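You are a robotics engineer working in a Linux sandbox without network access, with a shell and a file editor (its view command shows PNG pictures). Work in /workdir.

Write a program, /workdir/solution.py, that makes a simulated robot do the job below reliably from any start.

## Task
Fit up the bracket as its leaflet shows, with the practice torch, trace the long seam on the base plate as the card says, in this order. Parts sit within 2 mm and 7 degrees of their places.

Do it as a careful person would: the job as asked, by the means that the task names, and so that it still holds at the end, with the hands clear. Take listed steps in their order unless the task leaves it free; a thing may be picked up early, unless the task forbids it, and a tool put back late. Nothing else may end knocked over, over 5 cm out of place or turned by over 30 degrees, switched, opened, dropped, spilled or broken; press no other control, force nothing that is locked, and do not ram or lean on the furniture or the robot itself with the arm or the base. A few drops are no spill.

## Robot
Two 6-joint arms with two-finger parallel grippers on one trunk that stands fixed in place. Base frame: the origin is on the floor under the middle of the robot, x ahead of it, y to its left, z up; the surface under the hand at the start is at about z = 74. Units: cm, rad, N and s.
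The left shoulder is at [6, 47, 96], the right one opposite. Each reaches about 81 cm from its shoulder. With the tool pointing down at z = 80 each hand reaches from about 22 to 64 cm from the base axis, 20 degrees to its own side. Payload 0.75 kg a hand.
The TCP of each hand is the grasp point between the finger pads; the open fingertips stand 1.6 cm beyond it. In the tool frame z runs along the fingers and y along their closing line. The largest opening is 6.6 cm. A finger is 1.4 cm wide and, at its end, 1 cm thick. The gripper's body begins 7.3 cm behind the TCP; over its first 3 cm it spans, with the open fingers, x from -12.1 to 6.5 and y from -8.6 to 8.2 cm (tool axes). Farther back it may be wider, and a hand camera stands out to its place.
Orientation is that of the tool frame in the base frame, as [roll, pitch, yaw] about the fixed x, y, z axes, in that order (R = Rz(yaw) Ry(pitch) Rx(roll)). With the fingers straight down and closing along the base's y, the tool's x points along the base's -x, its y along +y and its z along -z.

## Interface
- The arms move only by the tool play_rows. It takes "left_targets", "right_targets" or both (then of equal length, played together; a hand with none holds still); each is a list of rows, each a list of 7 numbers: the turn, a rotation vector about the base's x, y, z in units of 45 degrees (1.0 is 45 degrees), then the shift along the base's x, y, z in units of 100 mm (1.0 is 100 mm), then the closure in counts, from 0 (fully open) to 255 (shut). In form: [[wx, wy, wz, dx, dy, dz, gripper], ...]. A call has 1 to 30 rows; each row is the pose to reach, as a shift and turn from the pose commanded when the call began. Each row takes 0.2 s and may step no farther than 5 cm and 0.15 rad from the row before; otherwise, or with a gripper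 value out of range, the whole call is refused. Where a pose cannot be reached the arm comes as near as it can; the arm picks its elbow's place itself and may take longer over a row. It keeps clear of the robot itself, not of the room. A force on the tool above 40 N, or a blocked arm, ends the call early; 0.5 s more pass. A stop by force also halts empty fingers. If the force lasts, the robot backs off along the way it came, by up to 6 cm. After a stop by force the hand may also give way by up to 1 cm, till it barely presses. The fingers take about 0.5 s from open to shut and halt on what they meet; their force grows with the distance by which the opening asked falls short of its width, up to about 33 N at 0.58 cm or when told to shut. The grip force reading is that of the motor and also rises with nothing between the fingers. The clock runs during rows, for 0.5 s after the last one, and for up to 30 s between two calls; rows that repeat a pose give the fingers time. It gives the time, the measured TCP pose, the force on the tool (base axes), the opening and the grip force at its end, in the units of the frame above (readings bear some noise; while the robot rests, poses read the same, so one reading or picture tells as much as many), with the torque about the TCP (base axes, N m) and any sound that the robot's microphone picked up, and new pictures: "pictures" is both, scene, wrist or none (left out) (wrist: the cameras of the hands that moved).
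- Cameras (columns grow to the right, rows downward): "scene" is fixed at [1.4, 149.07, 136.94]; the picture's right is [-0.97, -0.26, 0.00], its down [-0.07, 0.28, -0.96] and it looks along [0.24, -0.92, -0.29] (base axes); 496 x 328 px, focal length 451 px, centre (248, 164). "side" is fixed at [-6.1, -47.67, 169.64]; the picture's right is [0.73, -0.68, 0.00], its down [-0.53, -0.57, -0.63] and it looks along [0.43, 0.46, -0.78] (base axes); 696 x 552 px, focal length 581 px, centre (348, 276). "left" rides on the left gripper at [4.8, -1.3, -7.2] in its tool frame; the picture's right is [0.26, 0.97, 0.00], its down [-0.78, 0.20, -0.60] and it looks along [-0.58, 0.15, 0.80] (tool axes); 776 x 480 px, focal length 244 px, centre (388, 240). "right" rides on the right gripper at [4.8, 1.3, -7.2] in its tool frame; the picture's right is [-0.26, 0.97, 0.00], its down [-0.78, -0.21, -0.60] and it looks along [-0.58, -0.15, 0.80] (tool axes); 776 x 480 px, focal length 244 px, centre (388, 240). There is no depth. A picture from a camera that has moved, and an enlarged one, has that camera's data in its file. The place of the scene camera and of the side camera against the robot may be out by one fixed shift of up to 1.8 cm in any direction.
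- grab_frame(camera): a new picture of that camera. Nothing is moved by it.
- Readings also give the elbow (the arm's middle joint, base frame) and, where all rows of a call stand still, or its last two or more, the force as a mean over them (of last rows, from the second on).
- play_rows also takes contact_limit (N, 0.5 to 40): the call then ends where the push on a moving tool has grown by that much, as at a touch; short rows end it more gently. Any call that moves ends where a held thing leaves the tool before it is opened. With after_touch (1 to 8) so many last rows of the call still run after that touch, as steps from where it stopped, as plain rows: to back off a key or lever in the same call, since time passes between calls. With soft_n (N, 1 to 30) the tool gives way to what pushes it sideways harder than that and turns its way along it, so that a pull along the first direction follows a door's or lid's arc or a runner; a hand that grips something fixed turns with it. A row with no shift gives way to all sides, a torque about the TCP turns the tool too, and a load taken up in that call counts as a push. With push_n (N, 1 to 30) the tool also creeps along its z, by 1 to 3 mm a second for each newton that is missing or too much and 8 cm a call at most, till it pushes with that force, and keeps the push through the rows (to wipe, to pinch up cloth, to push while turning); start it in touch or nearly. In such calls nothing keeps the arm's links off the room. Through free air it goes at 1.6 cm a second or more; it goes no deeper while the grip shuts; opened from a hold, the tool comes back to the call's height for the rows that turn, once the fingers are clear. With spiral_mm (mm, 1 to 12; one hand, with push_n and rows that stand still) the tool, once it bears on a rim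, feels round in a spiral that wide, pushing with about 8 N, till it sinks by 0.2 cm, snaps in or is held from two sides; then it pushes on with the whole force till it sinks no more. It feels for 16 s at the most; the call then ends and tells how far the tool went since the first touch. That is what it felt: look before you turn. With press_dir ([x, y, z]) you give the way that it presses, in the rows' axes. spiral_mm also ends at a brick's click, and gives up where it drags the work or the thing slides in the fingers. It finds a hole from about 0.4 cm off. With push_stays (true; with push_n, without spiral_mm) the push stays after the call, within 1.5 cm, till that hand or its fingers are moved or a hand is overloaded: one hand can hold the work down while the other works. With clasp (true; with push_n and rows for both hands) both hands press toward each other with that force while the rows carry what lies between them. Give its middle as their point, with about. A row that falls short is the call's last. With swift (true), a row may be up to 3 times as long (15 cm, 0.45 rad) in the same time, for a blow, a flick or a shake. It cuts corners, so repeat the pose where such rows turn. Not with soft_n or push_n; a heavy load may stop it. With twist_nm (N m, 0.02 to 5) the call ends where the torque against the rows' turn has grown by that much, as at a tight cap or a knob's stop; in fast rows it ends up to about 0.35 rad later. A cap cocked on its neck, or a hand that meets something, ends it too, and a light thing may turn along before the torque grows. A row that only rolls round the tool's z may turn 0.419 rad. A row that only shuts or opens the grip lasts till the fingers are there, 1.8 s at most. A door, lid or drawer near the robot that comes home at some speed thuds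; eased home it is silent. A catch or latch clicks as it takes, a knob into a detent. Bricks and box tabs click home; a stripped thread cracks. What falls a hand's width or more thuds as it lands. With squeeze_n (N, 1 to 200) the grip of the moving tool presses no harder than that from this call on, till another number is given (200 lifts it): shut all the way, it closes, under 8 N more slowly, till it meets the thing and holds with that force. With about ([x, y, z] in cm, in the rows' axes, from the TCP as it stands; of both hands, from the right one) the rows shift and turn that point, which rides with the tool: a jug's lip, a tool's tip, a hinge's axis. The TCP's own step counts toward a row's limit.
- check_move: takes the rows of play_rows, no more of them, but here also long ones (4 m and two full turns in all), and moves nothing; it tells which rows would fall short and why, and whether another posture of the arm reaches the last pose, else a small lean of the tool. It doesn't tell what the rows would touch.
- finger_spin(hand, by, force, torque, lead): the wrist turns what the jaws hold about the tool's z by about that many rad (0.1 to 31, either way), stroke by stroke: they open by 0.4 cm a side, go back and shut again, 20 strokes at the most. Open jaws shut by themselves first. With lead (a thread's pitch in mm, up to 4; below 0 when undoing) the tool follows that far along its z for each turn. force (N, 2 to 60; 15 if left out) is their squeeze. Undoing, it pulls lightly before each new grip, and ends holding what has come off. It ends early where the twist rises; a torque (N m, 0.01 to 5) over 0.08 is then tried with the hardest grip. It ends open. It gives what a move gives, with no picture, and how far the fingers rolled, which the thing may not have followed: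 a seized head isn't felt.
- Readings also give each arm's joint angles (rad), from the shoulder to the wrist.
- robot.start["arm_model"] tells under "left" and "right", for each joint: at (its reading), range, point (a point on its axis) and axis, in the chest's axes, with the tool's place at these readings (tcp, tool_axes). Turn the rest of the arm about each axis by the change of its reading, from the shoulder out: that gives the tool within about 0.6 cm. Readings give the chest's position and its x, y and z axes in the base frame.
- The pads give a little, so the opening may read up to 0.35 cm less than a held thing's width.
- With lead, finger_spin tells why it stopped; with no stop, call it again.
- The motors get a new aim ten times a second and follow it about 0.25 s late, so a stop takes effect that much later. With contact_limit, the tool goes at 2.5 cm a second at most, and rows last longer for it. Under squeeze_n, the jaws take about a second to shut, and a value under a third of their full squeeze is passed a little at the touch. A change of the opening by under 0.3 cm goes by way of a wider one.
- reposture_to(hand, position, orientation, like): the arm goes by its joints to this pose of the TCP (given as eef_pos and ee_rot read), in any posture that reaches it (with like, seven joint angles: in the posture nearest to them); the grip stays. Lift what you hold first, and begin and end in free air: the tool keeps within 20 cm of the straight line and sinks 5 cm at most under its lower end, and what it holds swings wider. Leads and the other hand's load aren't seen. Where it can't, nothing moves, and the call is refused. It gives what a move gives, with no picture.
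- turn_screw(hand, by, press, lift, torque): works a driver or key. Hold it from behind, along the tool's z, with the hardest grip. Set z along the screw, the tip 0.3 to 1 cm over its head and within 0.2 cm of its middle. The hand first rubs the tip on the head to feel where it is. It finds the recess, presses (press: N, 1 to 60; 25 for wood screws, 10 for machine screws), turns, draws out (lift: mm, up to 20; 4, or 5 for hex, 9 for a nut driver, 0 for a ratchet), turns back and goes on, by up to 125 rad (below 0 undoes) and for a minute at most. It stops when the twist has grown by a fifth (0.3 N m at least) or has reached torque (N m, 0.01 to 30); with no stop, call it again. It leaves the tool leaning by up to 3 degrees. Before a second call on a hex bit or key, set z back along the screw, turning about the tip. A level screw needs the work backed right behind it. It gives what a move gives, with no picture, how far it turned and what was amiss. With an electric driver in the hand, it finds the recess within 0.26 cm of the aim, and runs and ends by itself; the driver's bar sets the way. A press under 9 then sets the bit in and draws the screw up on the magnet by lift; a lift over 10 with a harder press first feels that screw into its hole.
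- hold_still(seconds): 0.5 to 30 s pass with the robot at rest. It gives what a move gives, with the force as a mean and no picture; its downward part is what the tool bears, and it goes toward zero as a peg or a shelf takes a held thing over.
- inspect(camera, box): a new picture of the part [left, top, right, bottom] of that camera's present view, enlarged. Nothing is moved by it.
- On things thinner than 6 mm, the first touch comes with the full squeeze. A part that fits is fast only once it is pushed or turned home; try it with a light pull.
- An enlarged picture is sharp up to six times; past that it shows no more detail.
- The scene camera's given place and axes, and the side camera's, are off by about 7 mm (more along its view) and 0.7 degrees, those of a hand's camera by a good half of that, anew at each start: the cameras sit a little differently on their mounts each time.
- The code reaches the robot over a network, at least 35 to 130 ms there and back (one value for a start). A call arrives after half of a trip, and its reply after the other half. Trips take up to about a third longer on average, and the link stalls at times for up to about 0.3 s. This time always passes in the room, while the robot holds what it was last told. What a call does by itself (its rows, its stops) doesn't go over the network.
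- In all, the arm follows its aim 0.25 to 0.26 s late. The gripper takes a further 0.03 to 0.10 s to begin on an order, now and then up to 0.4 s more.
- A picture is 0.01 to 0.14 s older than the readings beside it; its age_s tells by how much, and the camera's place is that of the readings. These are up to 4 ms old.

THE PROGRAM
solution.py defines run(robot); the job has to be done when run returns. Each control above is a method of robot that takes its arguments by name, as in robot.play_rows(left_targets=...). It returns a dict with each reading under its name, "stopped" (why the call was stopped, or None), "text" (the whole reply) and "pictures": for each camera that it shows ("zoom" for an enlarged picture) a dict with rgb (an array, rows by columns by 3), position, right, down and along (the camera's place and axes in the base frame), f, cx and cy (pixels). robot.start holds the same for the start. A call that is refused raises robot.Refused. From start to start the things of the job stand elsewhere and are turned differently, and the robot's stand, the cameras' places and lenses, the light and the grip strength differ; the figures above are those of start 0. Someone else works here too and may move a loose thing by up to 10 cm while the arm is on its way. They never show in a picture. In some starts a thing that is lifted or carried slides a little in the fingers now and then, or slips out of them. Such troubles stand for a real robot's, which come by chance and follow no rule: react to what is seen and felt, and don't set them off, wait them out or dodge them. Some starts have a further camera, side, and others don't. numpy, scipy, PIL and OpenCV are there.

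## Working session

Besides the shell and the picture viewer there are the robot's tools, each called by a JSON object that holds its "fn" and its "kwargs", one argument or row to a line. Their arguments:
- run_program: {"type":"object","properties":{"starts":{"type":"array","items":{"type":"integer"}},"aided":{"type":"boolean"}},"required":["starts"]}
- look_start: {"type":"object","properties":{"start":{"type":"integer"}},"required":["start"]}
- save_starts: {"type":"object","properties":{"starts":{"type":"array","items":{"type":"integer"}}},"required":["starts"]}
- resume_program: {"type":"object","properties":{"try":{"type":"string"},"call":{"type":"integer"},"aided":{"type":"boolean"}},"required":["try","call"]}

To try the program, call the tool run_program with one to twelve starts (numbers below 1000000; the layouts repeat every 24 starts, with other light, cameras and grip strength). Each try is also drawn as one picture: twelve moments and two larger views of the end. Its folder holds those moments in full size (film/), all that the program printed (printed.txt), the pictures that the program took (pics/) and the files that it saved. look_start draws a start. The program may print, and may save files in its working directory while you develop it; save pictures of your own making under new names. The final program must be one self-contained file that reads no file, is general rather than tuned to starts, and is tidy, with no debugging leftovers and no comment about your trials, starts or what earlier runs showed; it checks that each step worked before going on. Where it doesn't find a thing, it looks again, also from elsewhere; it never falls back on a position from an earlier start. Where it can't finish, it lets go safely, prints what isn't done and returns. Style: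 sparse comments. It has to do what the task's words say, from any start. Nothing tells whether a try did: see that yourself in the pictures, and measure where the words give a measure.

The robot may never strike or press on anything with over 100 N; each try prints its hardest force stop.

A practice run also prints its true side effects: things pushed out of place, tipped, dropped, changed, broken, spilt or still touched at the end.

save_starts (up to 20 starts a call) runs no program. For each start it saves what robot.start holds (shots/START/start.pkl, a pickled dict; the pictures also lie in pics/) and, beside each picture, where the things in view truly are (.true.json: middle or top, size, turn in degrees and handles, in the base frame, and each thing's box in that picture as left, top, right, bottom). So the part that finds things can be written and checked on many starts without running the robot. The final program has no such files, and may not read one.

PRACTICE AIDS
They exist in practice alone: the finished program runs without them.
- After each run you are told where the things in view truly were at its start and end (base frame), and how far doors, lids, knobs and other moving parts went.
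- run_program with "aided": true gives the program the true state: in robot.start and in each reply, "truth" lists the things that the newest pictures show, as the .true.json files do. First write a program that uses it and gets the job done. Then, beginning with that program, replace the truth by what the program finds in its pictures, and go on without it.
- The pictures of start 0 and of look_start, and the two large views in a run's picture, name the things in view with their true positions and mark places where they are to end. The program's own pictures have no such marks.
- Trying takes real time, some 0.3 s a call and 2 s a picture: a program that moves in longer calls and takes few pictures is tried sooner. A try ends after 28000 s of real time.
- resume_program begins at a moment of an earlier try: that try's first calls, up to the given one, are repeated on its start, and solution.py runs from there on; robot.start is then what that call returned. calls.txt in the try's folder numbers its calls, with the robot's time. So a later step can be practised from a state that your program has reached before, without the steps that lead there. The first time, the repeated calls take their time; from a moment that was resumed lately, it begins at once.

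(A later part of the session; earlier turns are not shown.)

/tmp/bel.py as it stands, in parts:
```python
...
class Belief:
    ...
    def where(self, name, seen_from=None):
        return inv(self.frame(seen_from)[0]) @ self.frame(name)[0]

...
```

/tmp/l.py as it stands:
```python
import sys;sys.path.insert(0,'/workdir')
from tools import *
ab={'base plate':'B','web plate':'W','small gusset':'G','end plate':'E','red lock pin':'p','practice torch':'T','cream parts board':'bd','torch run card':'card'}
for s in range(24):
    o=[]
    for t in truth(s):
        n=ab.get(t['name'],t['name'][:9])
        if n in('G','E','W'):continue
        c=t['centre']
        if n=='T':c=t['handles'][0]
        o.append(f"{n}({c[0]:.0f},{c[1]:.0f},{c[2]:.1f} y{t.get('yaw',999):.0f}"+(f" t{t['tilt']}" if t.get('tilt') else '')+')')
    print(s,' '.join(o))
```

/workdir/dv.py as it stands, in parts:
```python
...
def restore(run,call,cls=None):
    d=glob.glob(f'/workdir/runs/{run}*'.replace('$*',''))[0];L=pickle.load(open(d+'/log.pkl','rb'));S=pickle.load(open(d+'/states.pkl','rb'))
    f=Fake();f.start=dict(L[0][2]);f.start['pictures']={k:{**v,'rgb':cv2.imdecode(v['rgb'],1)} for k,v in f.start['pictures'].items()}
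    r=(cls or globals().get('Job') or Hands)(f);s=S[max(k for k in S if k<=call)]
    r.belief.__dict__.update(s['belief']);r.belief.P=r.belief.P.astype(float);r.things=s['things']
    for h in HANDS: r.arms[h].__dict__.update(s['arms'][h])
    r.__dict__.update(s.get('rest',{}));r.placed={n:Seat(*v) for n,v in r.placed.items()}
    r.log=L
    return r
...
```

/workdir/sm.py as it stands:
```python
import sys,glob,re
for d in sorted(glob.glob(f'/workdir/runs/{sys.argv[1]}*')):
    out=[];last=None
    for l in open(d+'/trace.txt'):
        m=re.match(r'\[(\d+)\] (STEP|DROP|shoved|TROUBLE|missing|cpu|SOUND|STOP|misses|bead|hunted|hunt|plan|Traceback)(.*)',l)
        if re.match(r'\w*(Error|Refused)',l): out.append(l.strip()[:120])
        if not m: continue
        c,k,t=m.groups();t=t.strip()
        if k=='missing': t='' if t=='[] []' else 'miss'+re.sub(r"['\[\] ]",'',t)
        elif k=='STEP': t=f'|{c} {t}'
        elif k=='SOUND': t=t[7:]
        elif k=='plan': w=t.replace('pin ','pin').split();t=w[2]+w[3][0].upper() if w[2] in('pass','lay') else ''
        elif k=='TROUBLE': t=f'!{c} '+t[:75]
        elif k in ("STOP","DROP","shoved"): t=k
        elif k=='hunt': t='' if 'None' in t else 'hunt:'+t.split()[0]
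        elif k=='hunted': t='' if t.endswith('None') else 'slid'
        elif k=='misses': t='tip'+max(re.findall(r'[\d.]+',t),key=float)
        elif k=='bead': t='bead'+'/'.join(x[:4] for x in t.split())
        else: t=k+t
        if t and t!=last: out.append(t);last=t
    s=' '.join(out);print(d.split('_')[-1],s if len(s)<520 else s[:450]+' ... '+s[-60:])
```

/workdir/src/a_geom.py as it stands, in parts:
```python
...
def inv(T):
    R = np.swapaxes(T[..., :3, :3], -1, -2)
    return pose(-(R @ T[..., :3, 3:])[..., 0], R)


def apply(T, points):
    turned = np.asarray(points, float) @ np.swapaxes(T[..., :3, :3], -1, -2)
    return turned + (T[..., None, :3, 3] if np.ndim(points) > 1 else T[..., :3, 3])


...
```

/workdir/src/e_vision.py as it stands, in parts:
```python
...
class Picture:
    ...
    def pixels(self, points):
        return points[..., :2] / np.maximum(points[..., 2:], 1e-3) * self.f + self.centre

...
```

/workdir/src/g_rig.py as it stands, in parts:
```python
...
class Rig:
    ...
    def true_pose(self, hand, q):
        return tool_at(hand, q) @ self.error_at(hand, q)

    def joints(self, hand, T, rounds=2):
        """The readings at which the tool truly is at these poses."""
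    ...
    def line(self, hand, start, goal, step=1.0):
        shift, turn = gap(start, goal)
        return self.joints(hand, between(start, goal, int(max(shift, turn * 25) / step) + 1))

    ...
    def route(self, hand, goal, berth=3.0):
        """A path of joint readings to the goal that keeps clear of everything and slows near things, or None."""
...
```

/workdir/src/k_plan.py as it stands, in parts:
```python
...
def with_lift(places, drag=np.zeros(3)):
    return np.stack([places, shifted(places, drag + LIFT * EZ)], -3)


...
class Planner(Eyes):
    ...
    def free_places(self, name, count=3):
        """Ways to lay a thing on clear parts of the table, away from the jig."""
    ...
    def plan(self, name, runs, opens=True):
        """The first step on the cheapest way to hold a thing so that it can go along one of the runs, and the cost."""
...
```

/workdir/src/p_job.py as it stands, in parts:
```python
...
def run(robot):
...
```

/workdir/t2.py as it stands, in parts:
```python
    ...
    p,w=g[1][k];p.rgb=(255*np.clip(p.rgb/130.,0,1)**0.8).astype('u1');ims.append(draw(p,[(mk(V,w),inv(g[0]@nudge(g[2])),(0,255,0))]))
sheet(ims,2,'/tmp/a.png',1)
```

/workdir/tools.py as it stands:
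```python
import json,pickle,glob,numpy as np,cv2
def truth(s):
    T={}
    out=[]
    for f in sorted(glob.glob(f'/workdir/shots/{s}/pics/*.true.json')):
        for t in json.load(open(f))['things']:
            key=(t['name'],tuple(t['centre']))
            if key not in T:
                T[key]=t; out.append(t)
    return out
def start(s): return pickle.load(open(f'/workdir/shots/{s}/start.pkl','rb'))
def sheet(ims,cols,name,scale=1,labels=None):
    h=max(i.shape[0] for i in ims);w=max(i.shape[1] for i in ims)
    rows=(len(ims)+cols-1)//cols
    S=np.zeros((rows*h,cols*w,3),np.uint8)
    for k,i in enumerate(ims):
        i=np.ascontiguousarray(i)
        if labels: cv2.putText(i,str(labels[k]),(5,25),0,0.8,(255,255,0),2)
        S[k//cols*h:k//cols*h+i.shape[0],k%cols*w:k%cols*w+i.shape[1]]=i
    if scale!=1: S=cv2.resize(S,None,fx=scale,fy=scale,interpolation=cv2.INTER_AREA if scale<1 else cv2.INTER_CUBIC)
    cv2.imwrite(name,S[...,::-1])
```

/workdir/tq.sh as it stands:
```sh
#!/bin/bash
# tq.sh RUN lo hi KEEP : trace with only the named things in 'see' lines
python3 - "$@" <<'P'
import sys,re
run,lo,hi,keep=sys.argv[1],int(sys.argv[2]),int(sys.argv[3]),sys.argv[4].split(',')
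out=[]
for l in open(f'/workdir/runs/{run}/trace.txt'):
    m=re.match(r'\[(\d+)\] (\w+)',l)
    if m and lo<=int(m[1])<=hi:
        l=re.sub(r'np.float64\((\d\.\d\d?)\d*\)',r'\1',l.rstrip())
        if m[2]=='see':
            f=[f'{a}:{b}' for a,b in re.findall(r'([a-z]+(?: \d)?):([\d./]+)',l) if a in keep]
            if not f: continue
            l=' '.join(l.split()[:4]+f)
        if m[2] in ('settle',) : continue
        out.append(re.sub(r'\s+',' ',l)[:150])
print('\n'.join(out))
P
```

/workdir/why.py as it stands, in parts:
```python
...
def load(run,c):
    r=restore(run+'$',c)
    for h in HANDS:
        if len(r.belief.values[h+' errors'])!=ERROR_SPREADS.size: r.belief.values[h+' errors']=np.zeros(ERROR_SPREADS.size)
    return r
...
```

{"fn": "run_program", "kwargs": {
  "starts": [19,20,21,14,15,5],
  "aided": true
}}

```text
start 19: the program ran to its end; ended at 1430 s after 593 calls; force stops 0; side effects: none; picture: runs/032_start19/film.png
truly, at the start (base frame, cm): base plate middle [39.4, -16.7, 74.9], turned -176.0 degrees; web plate middle [60.0, 15.0, 77.9], turned -84.0 degrees; small gusset middle [49.3, 17.1, 77.5], turned 6.0 degrees; end plate middle [50.4, 10.8, 78.2], turned 6.0 degrees; red lock pin middle [65.7, 14.9, 74.9], turned -83.0 degrees; red lock pin middle [30.9, -23.9, 76.2], turned 176.0 degrees; practice torch middle [32.3, -49.7, 75.5], turned 143.0 degrees; torch run card middle [74.8, -41.7, 87.3], turned -84.0 degrees; teal mailer left inner wall middle [38.6, -63.4, 74.1], turned to -0.0 degrees (shut 90.0, open 0.0); teal mailer left wall top middle [38.6, -66.5, 74.1], turned to -0.0 degrees (shut 90.0, open 0.0)
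truly, at the end (base frame, cm): base plate middle [51.6, -13.9, 77.1], turned -90.0 degrees; web plate middle [53.3, -13.5, 80.1], turned -90.0 degrees; small gusset middle [51.0, -8.1, 79.7], turned 0.0 degrees; end plate middle [51.6, -21.0, 80.4], turned 0.0 degrees; red lock pin middle [51.6, -4.3, 77.6], turned -104.0 degrees; red lock pin middle [51.6, -23.7, 77.6], turned 174.0 degrees; practice torch middle [35.1, -17.5, 75.5], turned 21.0 degrees; teal mailer left inner wall middle [38.6, -63.4, 74.1], turned to -0.0 degrees (shut 90.0, open 0.0)
truly, parts that move: teal mailer left inner wall turns from 90 (shut) to 0 (open) degrees: -0 at the start, -0 to -0 on the way, -0 at the end; teal mailer left wall top turns from 90 (shut) to 0 (open) degrees: -0 at the start, -0 to -0 on the way, -0 at the end; teal mailer left outer wall turns from 90 (shut) to 0 (open) degrees: -0 at the start, -0 to -0 on the way, -0 at the end; teal mailer left front ear turns from 90 (shut) to 0 (open) degrees: -0 at the start, -0 to -0 on the way, -0 at the end; teal mailer left back ear turns from 90 (shut) to 0 (open) degrees: 0 at the start, 0 to 0 on the way, 0 at the end; teal mailer left lid wing turns from 90 (shut) to 0 (open) degrees: 0 at the start, 0 to 0 on the way, 0 at the end; teal mailer front wall turns from 90 (shut) to 0 (open) degrees: 0 at the start, 0 to 0 on the way, 0 at the end; teal mailer back wall turns from 90 (shut) to 0 (open) degrees: -0 at the start, -0 to -0 on the way, -0 at the end

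start 20: the program ran to its end; ended at 931 s after 389 calls; force stops 0; side effects: none; picture: runs/032_start20/film.png
truly, at the start (base frame, cm): base plate middle [37.1, 6.5, 76.7], turned -96.0 degrees; web plate middle [58.5, 4.3, 77.9], turned -96.0 degrees; small gusset middle [48.5, 8.6, 77.5], turned -6.0 degrees; end plate middle [48.2, 2.1, 78.2], turned -6.0 degrees; red lock pin middle [60.5, -5.7, 76.1], turned 84.0 degrees; red lock pin middle [66.5, 5.0, 76.2], turned 161.0 degrees; practice torch middle [52.3, -31.7, 78.0], turned 109.0 degrees; cream parts board middle [46.6, 5.5, 75.7], turned -96.0 degrees
truly, at the end (base frame, cm): base plate middle [56.6, -23.9, 77.1], turned -90.0 degrees; web plate middle [22.4, 5.4, 4.8], turned 85.0 degrees; small gusset middle [48.5, 8.6, 77.5], turned -6.0 degrees; end plate middle [48.3, 2.1, 78.2], turned -6.0 degrees; red lock pin middle [56.6, -33.7, 77.6], turned -174.0 degrees; red lock pin middle [56.6, -14.3, 77.6], turned -147.0 degrees; practice torch middle [38.6, -23.5, 75.5], turned -130.0 degrees
truly, parts that move: teal mailer left inner wall turns from 90 (shut) to 0 (open) degrees: -0 at the start, -0 to -0 on the way, -0 at the end; teal mailer left wall top turns from 90 (shut) to 0 (open) degrees: -0 at the start, -0 to -0 on the way, -0 at the end
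Stopped: no way to move the web
Not done: web, gusset, end, seam

start 21: the program ran to its end; ended at 1914 s after 871 calls; force stops 1, the hardest at 40 N; side effects: none; picture: runs/032_start21/film.png
truly, at the start (base frame, cm): base plate middle [35.6, 8.8, 76.7], turned -88.0 degrees; web plate middle [57.1, 9.6, 77.9], turned -88.0 degrees; small gusset middle [46.5, 12.4, 77.5], turned 2.0 degrees; end plate middle [47.2, 6.1, 78.2], turned 2.0 degrees; red lock pin middle [38.6, -9.7, 76.2], turned 163.0 degrees; red lock pin middle [41.6, 1.9, 77.4], turned 18.0 degrees; practice torch middle [53.4, -18.1, 76.7], turned 63.0 degrees; cream parts board middle [45.1, 9.2, 75.7], turned -88.0 degrees
truly, at the end (base frame, cm): base plate middle [46.6, -19.0, 77.1], turned -90.0 degrees; web plate middle [48.2, -18.5, 80.1], turned 90.0 degrees; small gusset middle [46.0, -13.1, 79.7], turned 1.0 degrees; end plate middle [46.7, -26.0, 80.4], turned 0.0 degrees; red lock pin middle [46.6, -9.3, 77.6], turned -90.0 degrees; red lock pin middle [46.6, -28.7, 77.6], turned 13.0 degrees; practice torch middle [52.3, -41.7, 75.5], turned -8.0 degrees
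truly, parts that move: teal mailer left inner wall turns from 90 (shut) to 0 (open) degrees: -0 at the start, -0 to -0 on the way, -0 at the end; teal mailer left wall top turns from 90 (shut) to 0 (open) degrees: -0 at the start, -0 to -0 on the way, -0 at the end; teal mailer left back ear turns from 90 (shut) to 0 (open) degrees: 0 at the start, 0 to 0 on the way, 0 at the end; teal mailer left lid wing turns from 90 (shut) to 0 (open) degrees: 0 at the start, 0 to 0 on the way, 0 at the end; teal mailer left outer wall turns from 90 (shut) to 0 (open) degrees: -0 at the start, -0 to -0 on the way, -0 at the end; teal mailer left front ear turns from 90 (shut) to 0 (open) degrees: -0 at the start, -0 to -0 on the way, -0 at the end; teal mailer lid turns from 90 (shut) to 0 (open) degrees: -0 at the start, -0 to -0 on the way, -0 at the end; teal mailer back wall turns from 90 (shut) to 0 (open) degrees: -0 at the start, -0 to -0 on the way, -0 at the end

start 14: the program ran to its end; ended at 1071 s after 509 calls; force stops 0; side effects: none; picture: runs/032_start14/film.png
truly, at the start (base frame, cm): base plate middle [39.9, 3.9, 74.8], turned 23.0 degrees; web plate middle [58.5, 27.9, 77.9], turned -85.0 degrees; small gusset middle [47.8, 30.1, 77.5], turned 5.0 degrees; end plate middle [48.9, 23.8, 78.2], turned 5.0 degrees; red lock pin middle [57.9, 17.1, 76.1], turned -175.0 degrees; red lock pin middle [36.9, 15.1, 77.4], turned 136.0 degrees; practice torch middle [51.1, -36.4, 75.5], turned -76.0 degrees
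truly, at the end (base frame, cm): base plate middle [56.7, -3.9, 77.1], turned -90.0 degrees; web plate middle [58.3, -3.6, 80.1], turned -90.0 degrees; small gusset middle [56.1, 1.9, 79.7], turned 0.0 degrees; end plate middle [56.7, -11.0, 80.4], turned 0.0 degrees; red lock pin middle [56.6, 5.7, 77.6], turned -37.0 degrees; red lock pin middle [56.6, -13.7, 77.6], turned 160.0 degrees; practice torch middle [51.1, -36.2, 75.5], turned -76.0 degrees; teal mailer left inner wall middle [43.6, -53.4, 74.1], turned to -0.0 degrees (shut 90.0, open 0.0); cream parts board middle [46.6, 26.8, 75.7], turned -85.0 degrees; teal mailer left wall top middle [43.6, -56.5, 74.1], turned to -0.0 degrees (shut 90.0, open 0.0); teal mailer left front ear middle [35.7, -60.8, 74.1], turned to -0.0 degrees (shut 90.0, open 0.0); teal mailer left outer wall middle [43.6, -59.7, 74.1], turned to -0.0 degrees (shut 90.0, open 0.0)
truly, parts that move: teal mailer left inner wall turns from 90 (shut) to 0 (open) degrees: -0 at the start, -0 to -0 on the way, -0 at the end; teal mailer left wall top turns from 90 (shut) to 0 (open) degrees: -0 at the start, -0 to -0 on the way, -0 at the end; teal mailer left front ear turns from 90 (shut) to 0 (open) degrees: -0 at the start, -0 to -0 on the way, -0 at the end; teal mailer left outer wall turns from 90 (shut) to 0 (open) degrees: -0 at the start, -0 to -0 on the way, -0 at the end; teal mailer left back ear turns from 90 (shut) to 0 (open) degrees: 0 at the start, 0 to 0 on the way, 0 at the end; teal mailer left lid wing turns from 90 (shut) to 0 (open) degrees: 0 at the start, 0 to 0 on the way, 0 at the end; teal mailer back wall turns from 90 (shut) to 0 (open) degrees: -0 at the start, -0 to -0 on the way, -0 at the end

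start 15: the program ran to its end; ended at 1149 s after 517 calls; force stops 0; side effects: none; picture: runs/032_start15/film.png
truly, at the start (base frame, cm): base plate middle [34.0, -2.7, 74.3], turned 54.0 degrees; web plate middle [55.6, 20.5, 77.9], turned -90.0 degrees; small gusset middle [45.1, 23.7, 77.5], turned 0.0 degrees; end plate middle [45.6, 17.3, 78.2], turned 0.0 degrees; red lock pin middle [63.6, 20.1, 76.2], turned -114.0 degrees; red lock pin middle [56.5, 6.4, 75.2], turned 114.0 degrees; practice torch middle [45.3, -36.7, 75.5], turned 169.0 degrees; torch run card middle [67.5, -30.2, 87.3], turned -113.0 degrees
truly, at the end (base frame, cm): base plate middle [51.6, -8.9, 77.1], turned -90.0 degrees; web plate middle [53.3, -8.5, 80.1], turned -90.0 degrees; small gusset middle [51.1, -3.2, 79.7], turned 1.0 degrees; end plate middle [51.7, -16.0, 80.4], turned 0.0 degrees; red lock pin middle [51.6, 0.7, 77.6], turned -173.0 degrees; red lock pin middle [51.6, -18.7, 77.6], turned -21.0 degrees; practice torch middle [39.9, -24.3, 75.5], turned 59.0 degrees; teal mailer left inner wall middle [38.6, -58.4, 74.1], turned to -0.0 degrees (shut 90.0, open 0.0); cream parts board middle [43.6, 20.5, 75.7], turned -90.0 degrees; teal mailer left wall top middle [38.6, -61.5, 74.1], turned to -0.0 degrees (shut 90.0, open 0.0); teal mailer left outer wall middle [38.6, -64.7, 74.1], turned to -0.0 degrees (shut 90.0, open 0.0); torch run card middle [67.5, -30.2, 87.3], turned -113.0 degrees; teal mailer left front ear middle [30.7, -65.8, 74.1], turned to -0.0 degrees (shut 90.0, open 0.0)
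truly, parts that move: teal mailer left inner wall turns from 90 (shut) to 0 (open) degrees: -0 at the start, -0 to -0 on the way, -0 at the end; teal mailer left wall top turns from 90 (shut) to 0 (open) degrees: -0 at the start, -0 to -0 on the way, -0 at the end; teal mailer left outer wall turns from 90 (shut) to 0 (open) degrees: -0 at the start, -0 to -0 on the way, -0 at the end; teal mailer left front ear turns from 90 (shut) to 0 (open) degrees: -0 at the start, -0 to -0 on the way, -0 at the end; teal mailer left back ear turns from 90 (shut) to 0 (open) degrees: 0 at the start, 0 to 0 on the way, 0 at the end; teal mailer left lid wing turns from 90 (shut) to 0 (open) degrees: 0 at the start, 0 to 0 on the way, 0 at the end; teal mailer lid turns from 90 (shut) to 0 (open) degrees: -0 at the start, -0 to -0 on the way, -0 at the end

start 5: the program ran to its end; ended at 1426 s after 693 calls; force stops 0; side effects: none; picture: runs/032_start5/film.png
truly, at the start (base frame, cm): base plate middle [37.1, -11.8, 74.8], turned -137.0 degrees; web plate middle [56.8, 14.0, 77.9], turned -92.0 degrees; small gusset middle [46.5, 17.6, 77.5], turned -2.0 degrees; end plate middle [46.7, 11.2, 78.2], turned -2.0 degrees; red lock pin middle [51.6, 29.1, 76.2], turned 76.0 degrees; red lock pin middle [54.9, -19.2, 77.2], turned 72.0 degrees; practice torch middle [37.8, -22.6, 75.8], turned 121.0 degrees; cream parts board middle [44.9, 14.4, 75.7], turned -92.0 degrees
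truly, at the end (base frame, cm): base plate middle [51.6, -14.0, 77.1], turned -90.0 degrees; web plate middle [53.2, -13.6, 80.1], turned -90.0 degrees; small gusset middle [51.0, -8.2, 79.7], turned 0.0 degrees; end plate middle [51.7, -21.1, 80.4], turned 0.0 degrees; red lock pin middle [51.6, -4.3, 77.6], turned 5.0 degrees; red lock pin middle [51.6, -23.7, 77.6], turned -57.0 degrees; practice torch middle [27.9, -13.7, 75.5], turned -172.0 degrees; teal mailer left inner wall middle [38.6, -63.4, 74.1], turned to -0.0 degrees (shut 90.0, open 0.0); teal mailer left wall top middle [38.6, -66.5, 74.1], turned to -0.0 degrees (shut 90.0, open 0.0)
truly, parts that move: teal mailer left inner wall turns from 90 (shut) to 0 (open) degrees: -0 at the start, -0 to -0 on the way, -0 at the end; teal mailer left wall top turns from 90 (shut) to 0 (open) degrees: -0 at the start, -0 to -0 on the way, -0 at the end; teal mailer left outer wall turns from 90 (shut) to 0 (open) degrees: -0 at the start, -0 to -0 on the way, -0 at the end
```

```bash
cd /workdir && python3 sm.py 032
```

```text
start14 hunt:web hunt:end hunt:gusset misspin1 |49 base hunt:base passR |115 pin 0 snap |159 pin 1 passR passL snap |249 web hunt:web |292 gusset hunt:web hunt:gusset |336 end passR hunt:web hunt:gusset hunt:end |395 seam tip0.48 bead0.82/0.82 tip0.4 bead0.76/0.76 hunt:web hunt:gusset hunt:end cpu229
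start15 hunt:web hunt:end hunt:gusset misspin1 |51 base hunt:base |94 pin 0 snap |136 pin 0 passR snap |204 web hunt:web |260 gusset !267 Lost('gusset') hunt:gusset |282 gusset passR passL hunt:gusset slid hunt:web hunt:gusset |361 end passR hunt:web hunt:gusset hunt:end |420 seam tip0.62 bead1.0/0.76 tip0.48 bead1.0/1.0 hunt:web hunt:gusset hunt:end passL cpu387
start19 hunt:web hunt:end hunt:gusset misstorch,pin1 misspin1 |67 base hunt:base |107 pin 0 snap |149 pin 1 passR passL snap |291 web shoved hunt:web passL passR hunt:web |393 gusset passR hunt:web hunt:gusset |453 end passR hunt:end slid hunt:web hunt:gusset hunt:end |521 seam tip0.4 bead1.0/1.0 hunt:web hunt:gusset hunt:end passL hunt:torch slid cpu342
start20 hunt:web hunt:end hunt:gusset missrest,pin1 missrest |67 base passR |152 pin 0 layR hunt:pin slid snap |223 pin 0 passR thud STOP !259 Lost('web') hunt:gusset |277 pin 0 layR snap |351 web !351 Trouble('no way to move the web') hunt:gusset |363 web !363 Trouble('no way to move the web') hunt:gusset |371 web !371 Trouble('no way to move the web') hunt:gusset |379 web !379 Trouble('no way to move the web') hunt:gusset |387 web !387 Trouble('no way to move the web') cpu460
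start21 hunt:web hunt:end hunt:gusset missrest,torch missrest |62 base passR hunt:base slid |147 pin 0 snap |194 pin 0 snap |234 web passR hunt:web |306 web hunt:web |352 web hunt:web |365 gusset passR hunt:gusset slid hunt:gusset slid !490 Trouble('the gusset does not go in') hunt:web missrest |528 web passL passR hunt:web |606 gusset !606 Trouble('no way to move the gusset') missrest |647 gusset passL passR hunt:gusset slid hunt:gusset slid hunt:web hu ... 39 bead1.0/1.0 hunt:web hunt:gusset hunt:end missrest cpu384
start5 hunt:web hunt:end hunt:gusset |52 base passL hunt:base slid hunt:base passL hunt:base slid passR |239 pin 0 snap |282 pin 0 snap |326 web passR hunt:web slid hunt:web |393 web hunt:web slid hunt:web |432 gusset passR hunt:web hunt:gusset |490 end hunt:end slid hunt:web hunt:gusset hunt:end |532 seam !540 Lost('torch') |556 seam tip0.56 bead0.93/0.93 tip0.41 bead0.96/0.96 hunt:web hunt:gusset hunt:end cpu375
```

```bash
cd /workdir && sed -i "s/elif k=='hunt': t='' if 'None' in t else 'hunt:'+t.split()\[0\]/elif k=='hunt': t='hunt:'+t.split()[0] if t.split()[0] in ('left','right') and 'None' not in t else ''/" sm.py && ./tq.sh 032_start20 223 262 web | grep -v "^\[[0-9]*\] \(watch\|fine\|slide\)" | cut -c1-135 | head -24; ./tq.sh 032_start20 262 280 web | grep trial | tail -3; ./tq.sh 032_start21 286 366 web | grep -v "^\[[0-9]*\] \(travel\|watch\|fine\|slide\)" | cut -c1-125 | head -50
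```

```text
[223] seated [ 0. -0.01 -0.03 0.1 -0.04 0.04]
[223] STEP pin 0
[223] plan pin 0 inf finish left w1.8 c1.6 z[1. 0. 0.] p[-0.9 0. 0.65] (1.1s)
[223] plan pin 0 inf finish left w1.8 c1.6 z[1. 0. 0.] p[-0.9 0. 0.65] (1.1s)
[223] plan web 11.7 pick left w0.5 c2.4 z[-0.71 0. -0.71] p[6.3 0. 4.96] (3.5s)
[223] plan web 11.7 pick left w0.5 c2.4 z[-0.71 0. -0.71] p[6.3 0. 4.96] (2.9s)
[224] grip left 6.3 -> 6.27 F[ 1.5 -2.2 -0.3]
[226] travel right [ 33.5 -39.72 110.56] tilt 20 q[ 0.25 -0.45 1.9 0. 1.35 0. ]
[228] travel left [56.06 13.79 82.54] tilt 49 q[-0.37 0.79 1.39 -1.17 0.72 2.25]
[229] see left x1.9 web:0.90/0.31
[231] see left x1.9 web:0.90/0.06
[236] grip left 0.0 -> 0.48 F[-1.1 0.6 0.4]
[238] see left x1.1 web:0.87/0.08
[238] plan web 6.7 pass right w6.0 c3.7 z[0. 1. 0.] p[-0. -1.53 3. ] (2.3s)
[240] travel left [35.36 -2.78 97.35] tilt 23 q[-1.11 0.58 1.07 0.25 1.17 1.63]
[241] grip right 6.6 -> 6.61 F[ 1.5 -0.3 0.1]
[243] travel right [36.1 -9.98 92.56] tilt 75 q[ 0.51 0.5 1.89 1.49 1.23 -1.82]
[245] see left x1.2 web:0.82/0.02
[245] see right x1.5 web:0.53/0.13
[248] see right x1.2 web:0.52/0.04
[248] see left x1.2 web:0.81/0.00
[250] grip right 0.0 -> 5.96 F[1.9 0.3 0.6]
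[253] grip left 2.1 -> 2.09 F[ 0.6 -1.2 -0.3]
[256] see right x1.2 web:0.58/0.01
[277] trial web [26.87 -3.56 76.19] [-0. 0.99 -0.17] [0.59 0.58] False
[277] trial web [27.07 -5.64 75.4 ] [-0.01 0.98 -0.18] [0.62 0.51] True
[277] trial web [25.36 -3.69 83.5 ] [ 0.15 -0.23 -0.96] [0.7 0.44] False
[286] sink 4 0.56 [-1.1 -2.6 8.4]
[287] sink 8 0.56 [-2.9 -2.1 15.1]
[289] see right x1.2 web:0.81/0.05
[289] see left x1.4 web:0.48/0.04
[289] down [-0.05 0.1 0.51] 0.5375658301362354 [-2.9 -2.1 15.1]
[293] see right x1.2 web:0.82/0.02
[293] see left x1.4 web:0.53/0.08
[294] over [0.06 0.03 0.27]
[296] sink 0 0.06 [ 0. -0.8 -2.2]
[297] sink 0 0.01 [0.3 0.4 1.8]
[299] see right x1.2 web:0.79/0.02
[299] see left x1.4 web:0.55/0.03
[299] down [-0.02 0.02 -0.01] -0.011224744843396688 [0.3 0.4 1.8]
[301] grip right 2.1 -> 2.06 F[-1.5 0.1 -0.2]
[304] see right x1.5 web:0.78/0.09
[304] see left x1.4 web:0.66/0.08
[306] see left x1.7 web:0.70/0.01
[306] see right x1.8 web:0.72/0.01
[306] hunt web ['web'] [0.67 0.72] [0. 0. 1.]
[306] seated [ 0. -0. -0. 0.01 -0.05 -0.02]
[306] STEP web
[306] plan web 1.2 pick right w0.5 c1.2 z[-0. 0. -1.] p[0. 0. 4.65]
[307] grip right 2.1 -> 2.14 F[ 0.1 0.2 -0.8]
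[315] see right x1.0 web:0.60/0.04
[317] see right x1.0 web:0.64/0.01
[321] grip right 0.0 -> 0.5 F[ 1.1 0.5 -1. ]
[323] see right x1.0 web:0.81/0.08
[323] plan web 0.0 finish right w0.5 cinf z[ 0.01 0. -1. ] p[-0.05 -0.01 4.73]
[330] see right x1.0 web:0.84/0.08
[332] see right x1.0 web:0.88/0.09
[332] see left x1.8 web:0.38/0.05
[332] hunt web ['web'] None [ 0.04 -0.01 -1. ] (6.4s)
[332] hunted web {'right': 0.87, 'left': 0.38} None
[336] see right x1.0 web:0.89/0.03
[336] see left x1.7 web:0.39/0.03
[336] hunt web ['web'] None [ 0.04 -0.01 -1. ] (6.9s)
[336] hunted web {'right': 0.89, 'left': 0.39} None
[338] over [0.1 0.01 0.29]
[340] sink 0 0.43 [ 0.2 -1. 5.8]
[341] sink 4 0.25 [ 0.7 -1.3 13.6]
[342] sink 4 0.25 [-0.3 -1.5 14.1]
[343] sink 8 0.18 [-3.4 -4.9 16.3]
[345] see right x1.0 web:0.91/0.16
[345] see left x1.7 web:0.50/0.15
[345] down [-0.07 0.21 0.12] 0.20033741944318667 [-3.4 -4.9 16.3]
[347] grip right 2.1 -> 2.14 F[-1.3 -0.9 -1.2]
[350] see right x1.2 web:0.52/0.19
[350] see left x1.7 web:0.36/0.02
[352] see left x2.0 web:0.53/0.21
[352] see right x1.4 web:0.45/0.02
```

```bash
cd /workdir && cat > /tmp/t.py <<'E'
import sys,time; sys.path.insert(0,'/workdir')
from dv import *
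import dv; dv.note=lambda *a:None
r=restore('032_start20',256)
for c in range(250,261):
    n,kw,rep=r.log[c]; t=[x for x in rep.get('truth') or [] if x['name']=='web plate']
    print(c,n,len(kw.get('right_targets',[])),rep.get('right_eef_pos'),rep.get('right_width'),rep.get('right_grasp_force'),(rep.get('stopped') or '')[:20],[(x['centre'],x['tilt']) for x in t])
s,c=r.plan('web',with_lift(r.free_places('web')));print(s.run[0][:3,3],r.where('web','right')[:3,3])
q=r.route('right',r.joints('right',s.run[1]@r.where('right','web')))
T=r.true_pose('right',q[::4])@r.where('web','right');print(apply(T,[0,0,3]).round(0).tolist())
for s in range(0,24,3):
    st=pickle.load(open(f'shots/{s}/start.pkl','rb'))
E
python3 /tmp/t.py 2>&1 | cut -c1-260; python3 /tmp/l.py 2>/dev/null | head -3 | cut -c1-200; ./tq.sh 032_start19 291 330 web | grep -v "^\[[0-9]*\] \(travel\|watch\|fine\|slide\)" | cut -c1-125 | head -24
```

```text
250 play_rows 11 [33.85, -5.48, 90.83] 5.96 25.7  [([35.4, -4.4, 91.2], 64)]
251 play_rows 4 [33.84, -5.48, 90.85] 5.96 27.0  [([35.4, -4.4, 91.3], 64)]
252 play_rows 0 [33.85, -5.53, 90.81] 5.96 26.2  [([35.4, -4.4, 91.2], 64)]
253 play_rows 0 [33.84, -5.53, 90.82] 5.96 26.6  [([35.4, -4.4, 91.2], 64)]
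254 play_rows 0 [33.83, -5.52, 90.86] 5.96 26.3  [([35.4, -4.4, 91.3], 64)]
255 inspect 0 None None None  [([35.4, -4.4, 91.3], 64)]
256 inspect 0 None None None  [([35.4, -4.4, 91.3], 64)]
257 play_rows 0 [33.8, -5.48, 90.97] 5.96 26.5  [([35.4, -4.4, 91.4], 64)]
258 play_rows 0 [33.79, -5.47, 91.02] 5.96 26.5  [([35.3, -4.4, 91.4], 64)]
259 play_rows 13 [29.32, -12.02, 86.54] 0.0 18.4 stopped in row 9 (ri [([20.8, 2.2, 9.7], 62)]
260 play_rows 0 [29.38, -11.97, 86.59] 0.0 18.3  [([22.4, 5.4, 4.8], 91)]
[ 34.9  -27.5   74.25] [ 0.01 -3.    1.56]
[[34.0, -5.0, 91.0], [33.0, -6.0, 90.0], [31.0, -7.0, 88.0], [29.0, -12.0, 85.0], [28.0, -17.0, 83.0], [29.0, -21.0, 81.0], [31.0, -26.0, 81.0], [32.0, -27.0, 78.0]]
0 B(40,-9,74.9 y-60 t4) p(28,26,77.4 y150) p(62,22,76.2 y34) T(49,-34,76.7 y-48 t99) bd(42,16,75.7 y-88) card(69,-33,87.3 y-98)
1 B(42,4,76.7 y-86) p(47,-12,76.2 y-128) p(44,-36,76.2 y137) T(39,-31,75.5 y-81 t90) card(71,-44,87.3 y-106) bd(52,5,75.7 y-86)
2 B(33,23,76.7 y-90) p(49,7,74.9 y0 t90) p(59,-11,76.2 y36) T(45,-13,78.0 y72 t10) bd(42,23,75.7 y-90) leaflet(78,13,87.3 y-91)
[291] seated [-0. -0.02 0.02 -0.03 0.02 0.06]
[291] STEP web
[291] plan web inf finish left w0.5 c3.8 z[1. 0. 0.] p[-6.75 0. -0.1 ] (1.3s)
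[291] shove web right [ 0. 0. 0.03 3.03 -0.8 0. ] 16.0 15.922781393061229
[291] shove web right [0. 0. 0.07 2. 0.2 0. ] 6.551337663765384 10.070227774192748
[292] grip right 1.2 -> 1.21 F[ 0.8 0.5 -0.2]
[296] see right x1.4 web:0.81/0.01
[303] shoved [ 0.36 0.24 -0.04] [2.9 0.2 1.5] [ 35.6 -24.35 74.17]
[306] see right x1.4 web:0.66/1.21
[306] see left x2.1 web:0.71/0.12
[306] plan web 12.2 pick right w6.0 c3.7 z[0. 1. 0.] p[-0. -1.53 3. ] (9.7s)
[310] grip right 6.6 -> 6.58 F[ 1.9 -0.3 -0.2]
[313] see right x1.4 web:0.63/0.06
[315] see right x1.2 web:0.64/0.05
[318] grip right 0.0 -> 5.95 F[ 0.5 -0.3 0.7]
[320] see right x1.1 web:0.69/0.06
[322] hunt web ['web'] [0.68 0.66] [ 0. 1. -0.]
[322] plan web 7.3 pass left w0.5 c1.7 z[ 0.5 0. -0.87] p[-3.03 0. 5.15] (5.7s)
[325] grip left 2.1 -> 2.07 F[-1.3 0.4 0.6]
[330] see right x1.2 web:0.70/0.02
[330] see left x1.9 web:0.88/0.12
```

```bash
cd /workdir && cat > /tmp/t.py <<'E'
import sys,time; sys.path.insert(0,'/workdir')
from dv import *
out=[]
for s,(jx,jy) in {17:(46.6,-14),19:(51.6,-14),20:(56.6,-24),18:(56.6,6),1:(56.6,-24),3:(46.6,-4)}.items():
    st=pickle.load(open(f'shots/{s}/start.pkl','rb'));p=Picture('side',st['pictures']['side'])
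    X,Y=np.meshgrid(np.arange(100,10,-.4),np.arange(70,-110,-.4),indexing='ij')
    uv=p.pixels(apply(inv(p.given),np.stack([X,Y,X*0+74],-1))).astype('f4')
    im=cv2.remap(p.rgb,uv,None,1).copy()
    for x in range(20,100,10): cv2.line(im,(0,int((100-x)/.4)),(450,int((100-x)/.4)),(0,255,0),1); cv2.putText(im,str(x),(2,int((100-x)/.4)),0,.35,(255,255,0))
    for y in range(-100,70,20): cv2.line(im,(int((70-y)/.4),0),(int((70-y)/.4),225),(0,255,0),1); cv2.putText(im,str(y),(int((70-y)/.4),222),0,.35,(255,255,0))
    cv2.putText(im,str(s),(30,20),0,.7,(255,0,255),2);out.append(im)
cv2.imwrite('/tmp/a.png',np.vstack([np.hstack(out[:3]),np.hstack(out[3:])])[...,::-1])
E
python3 /tmp/t.py
```

```text
(no output)
```

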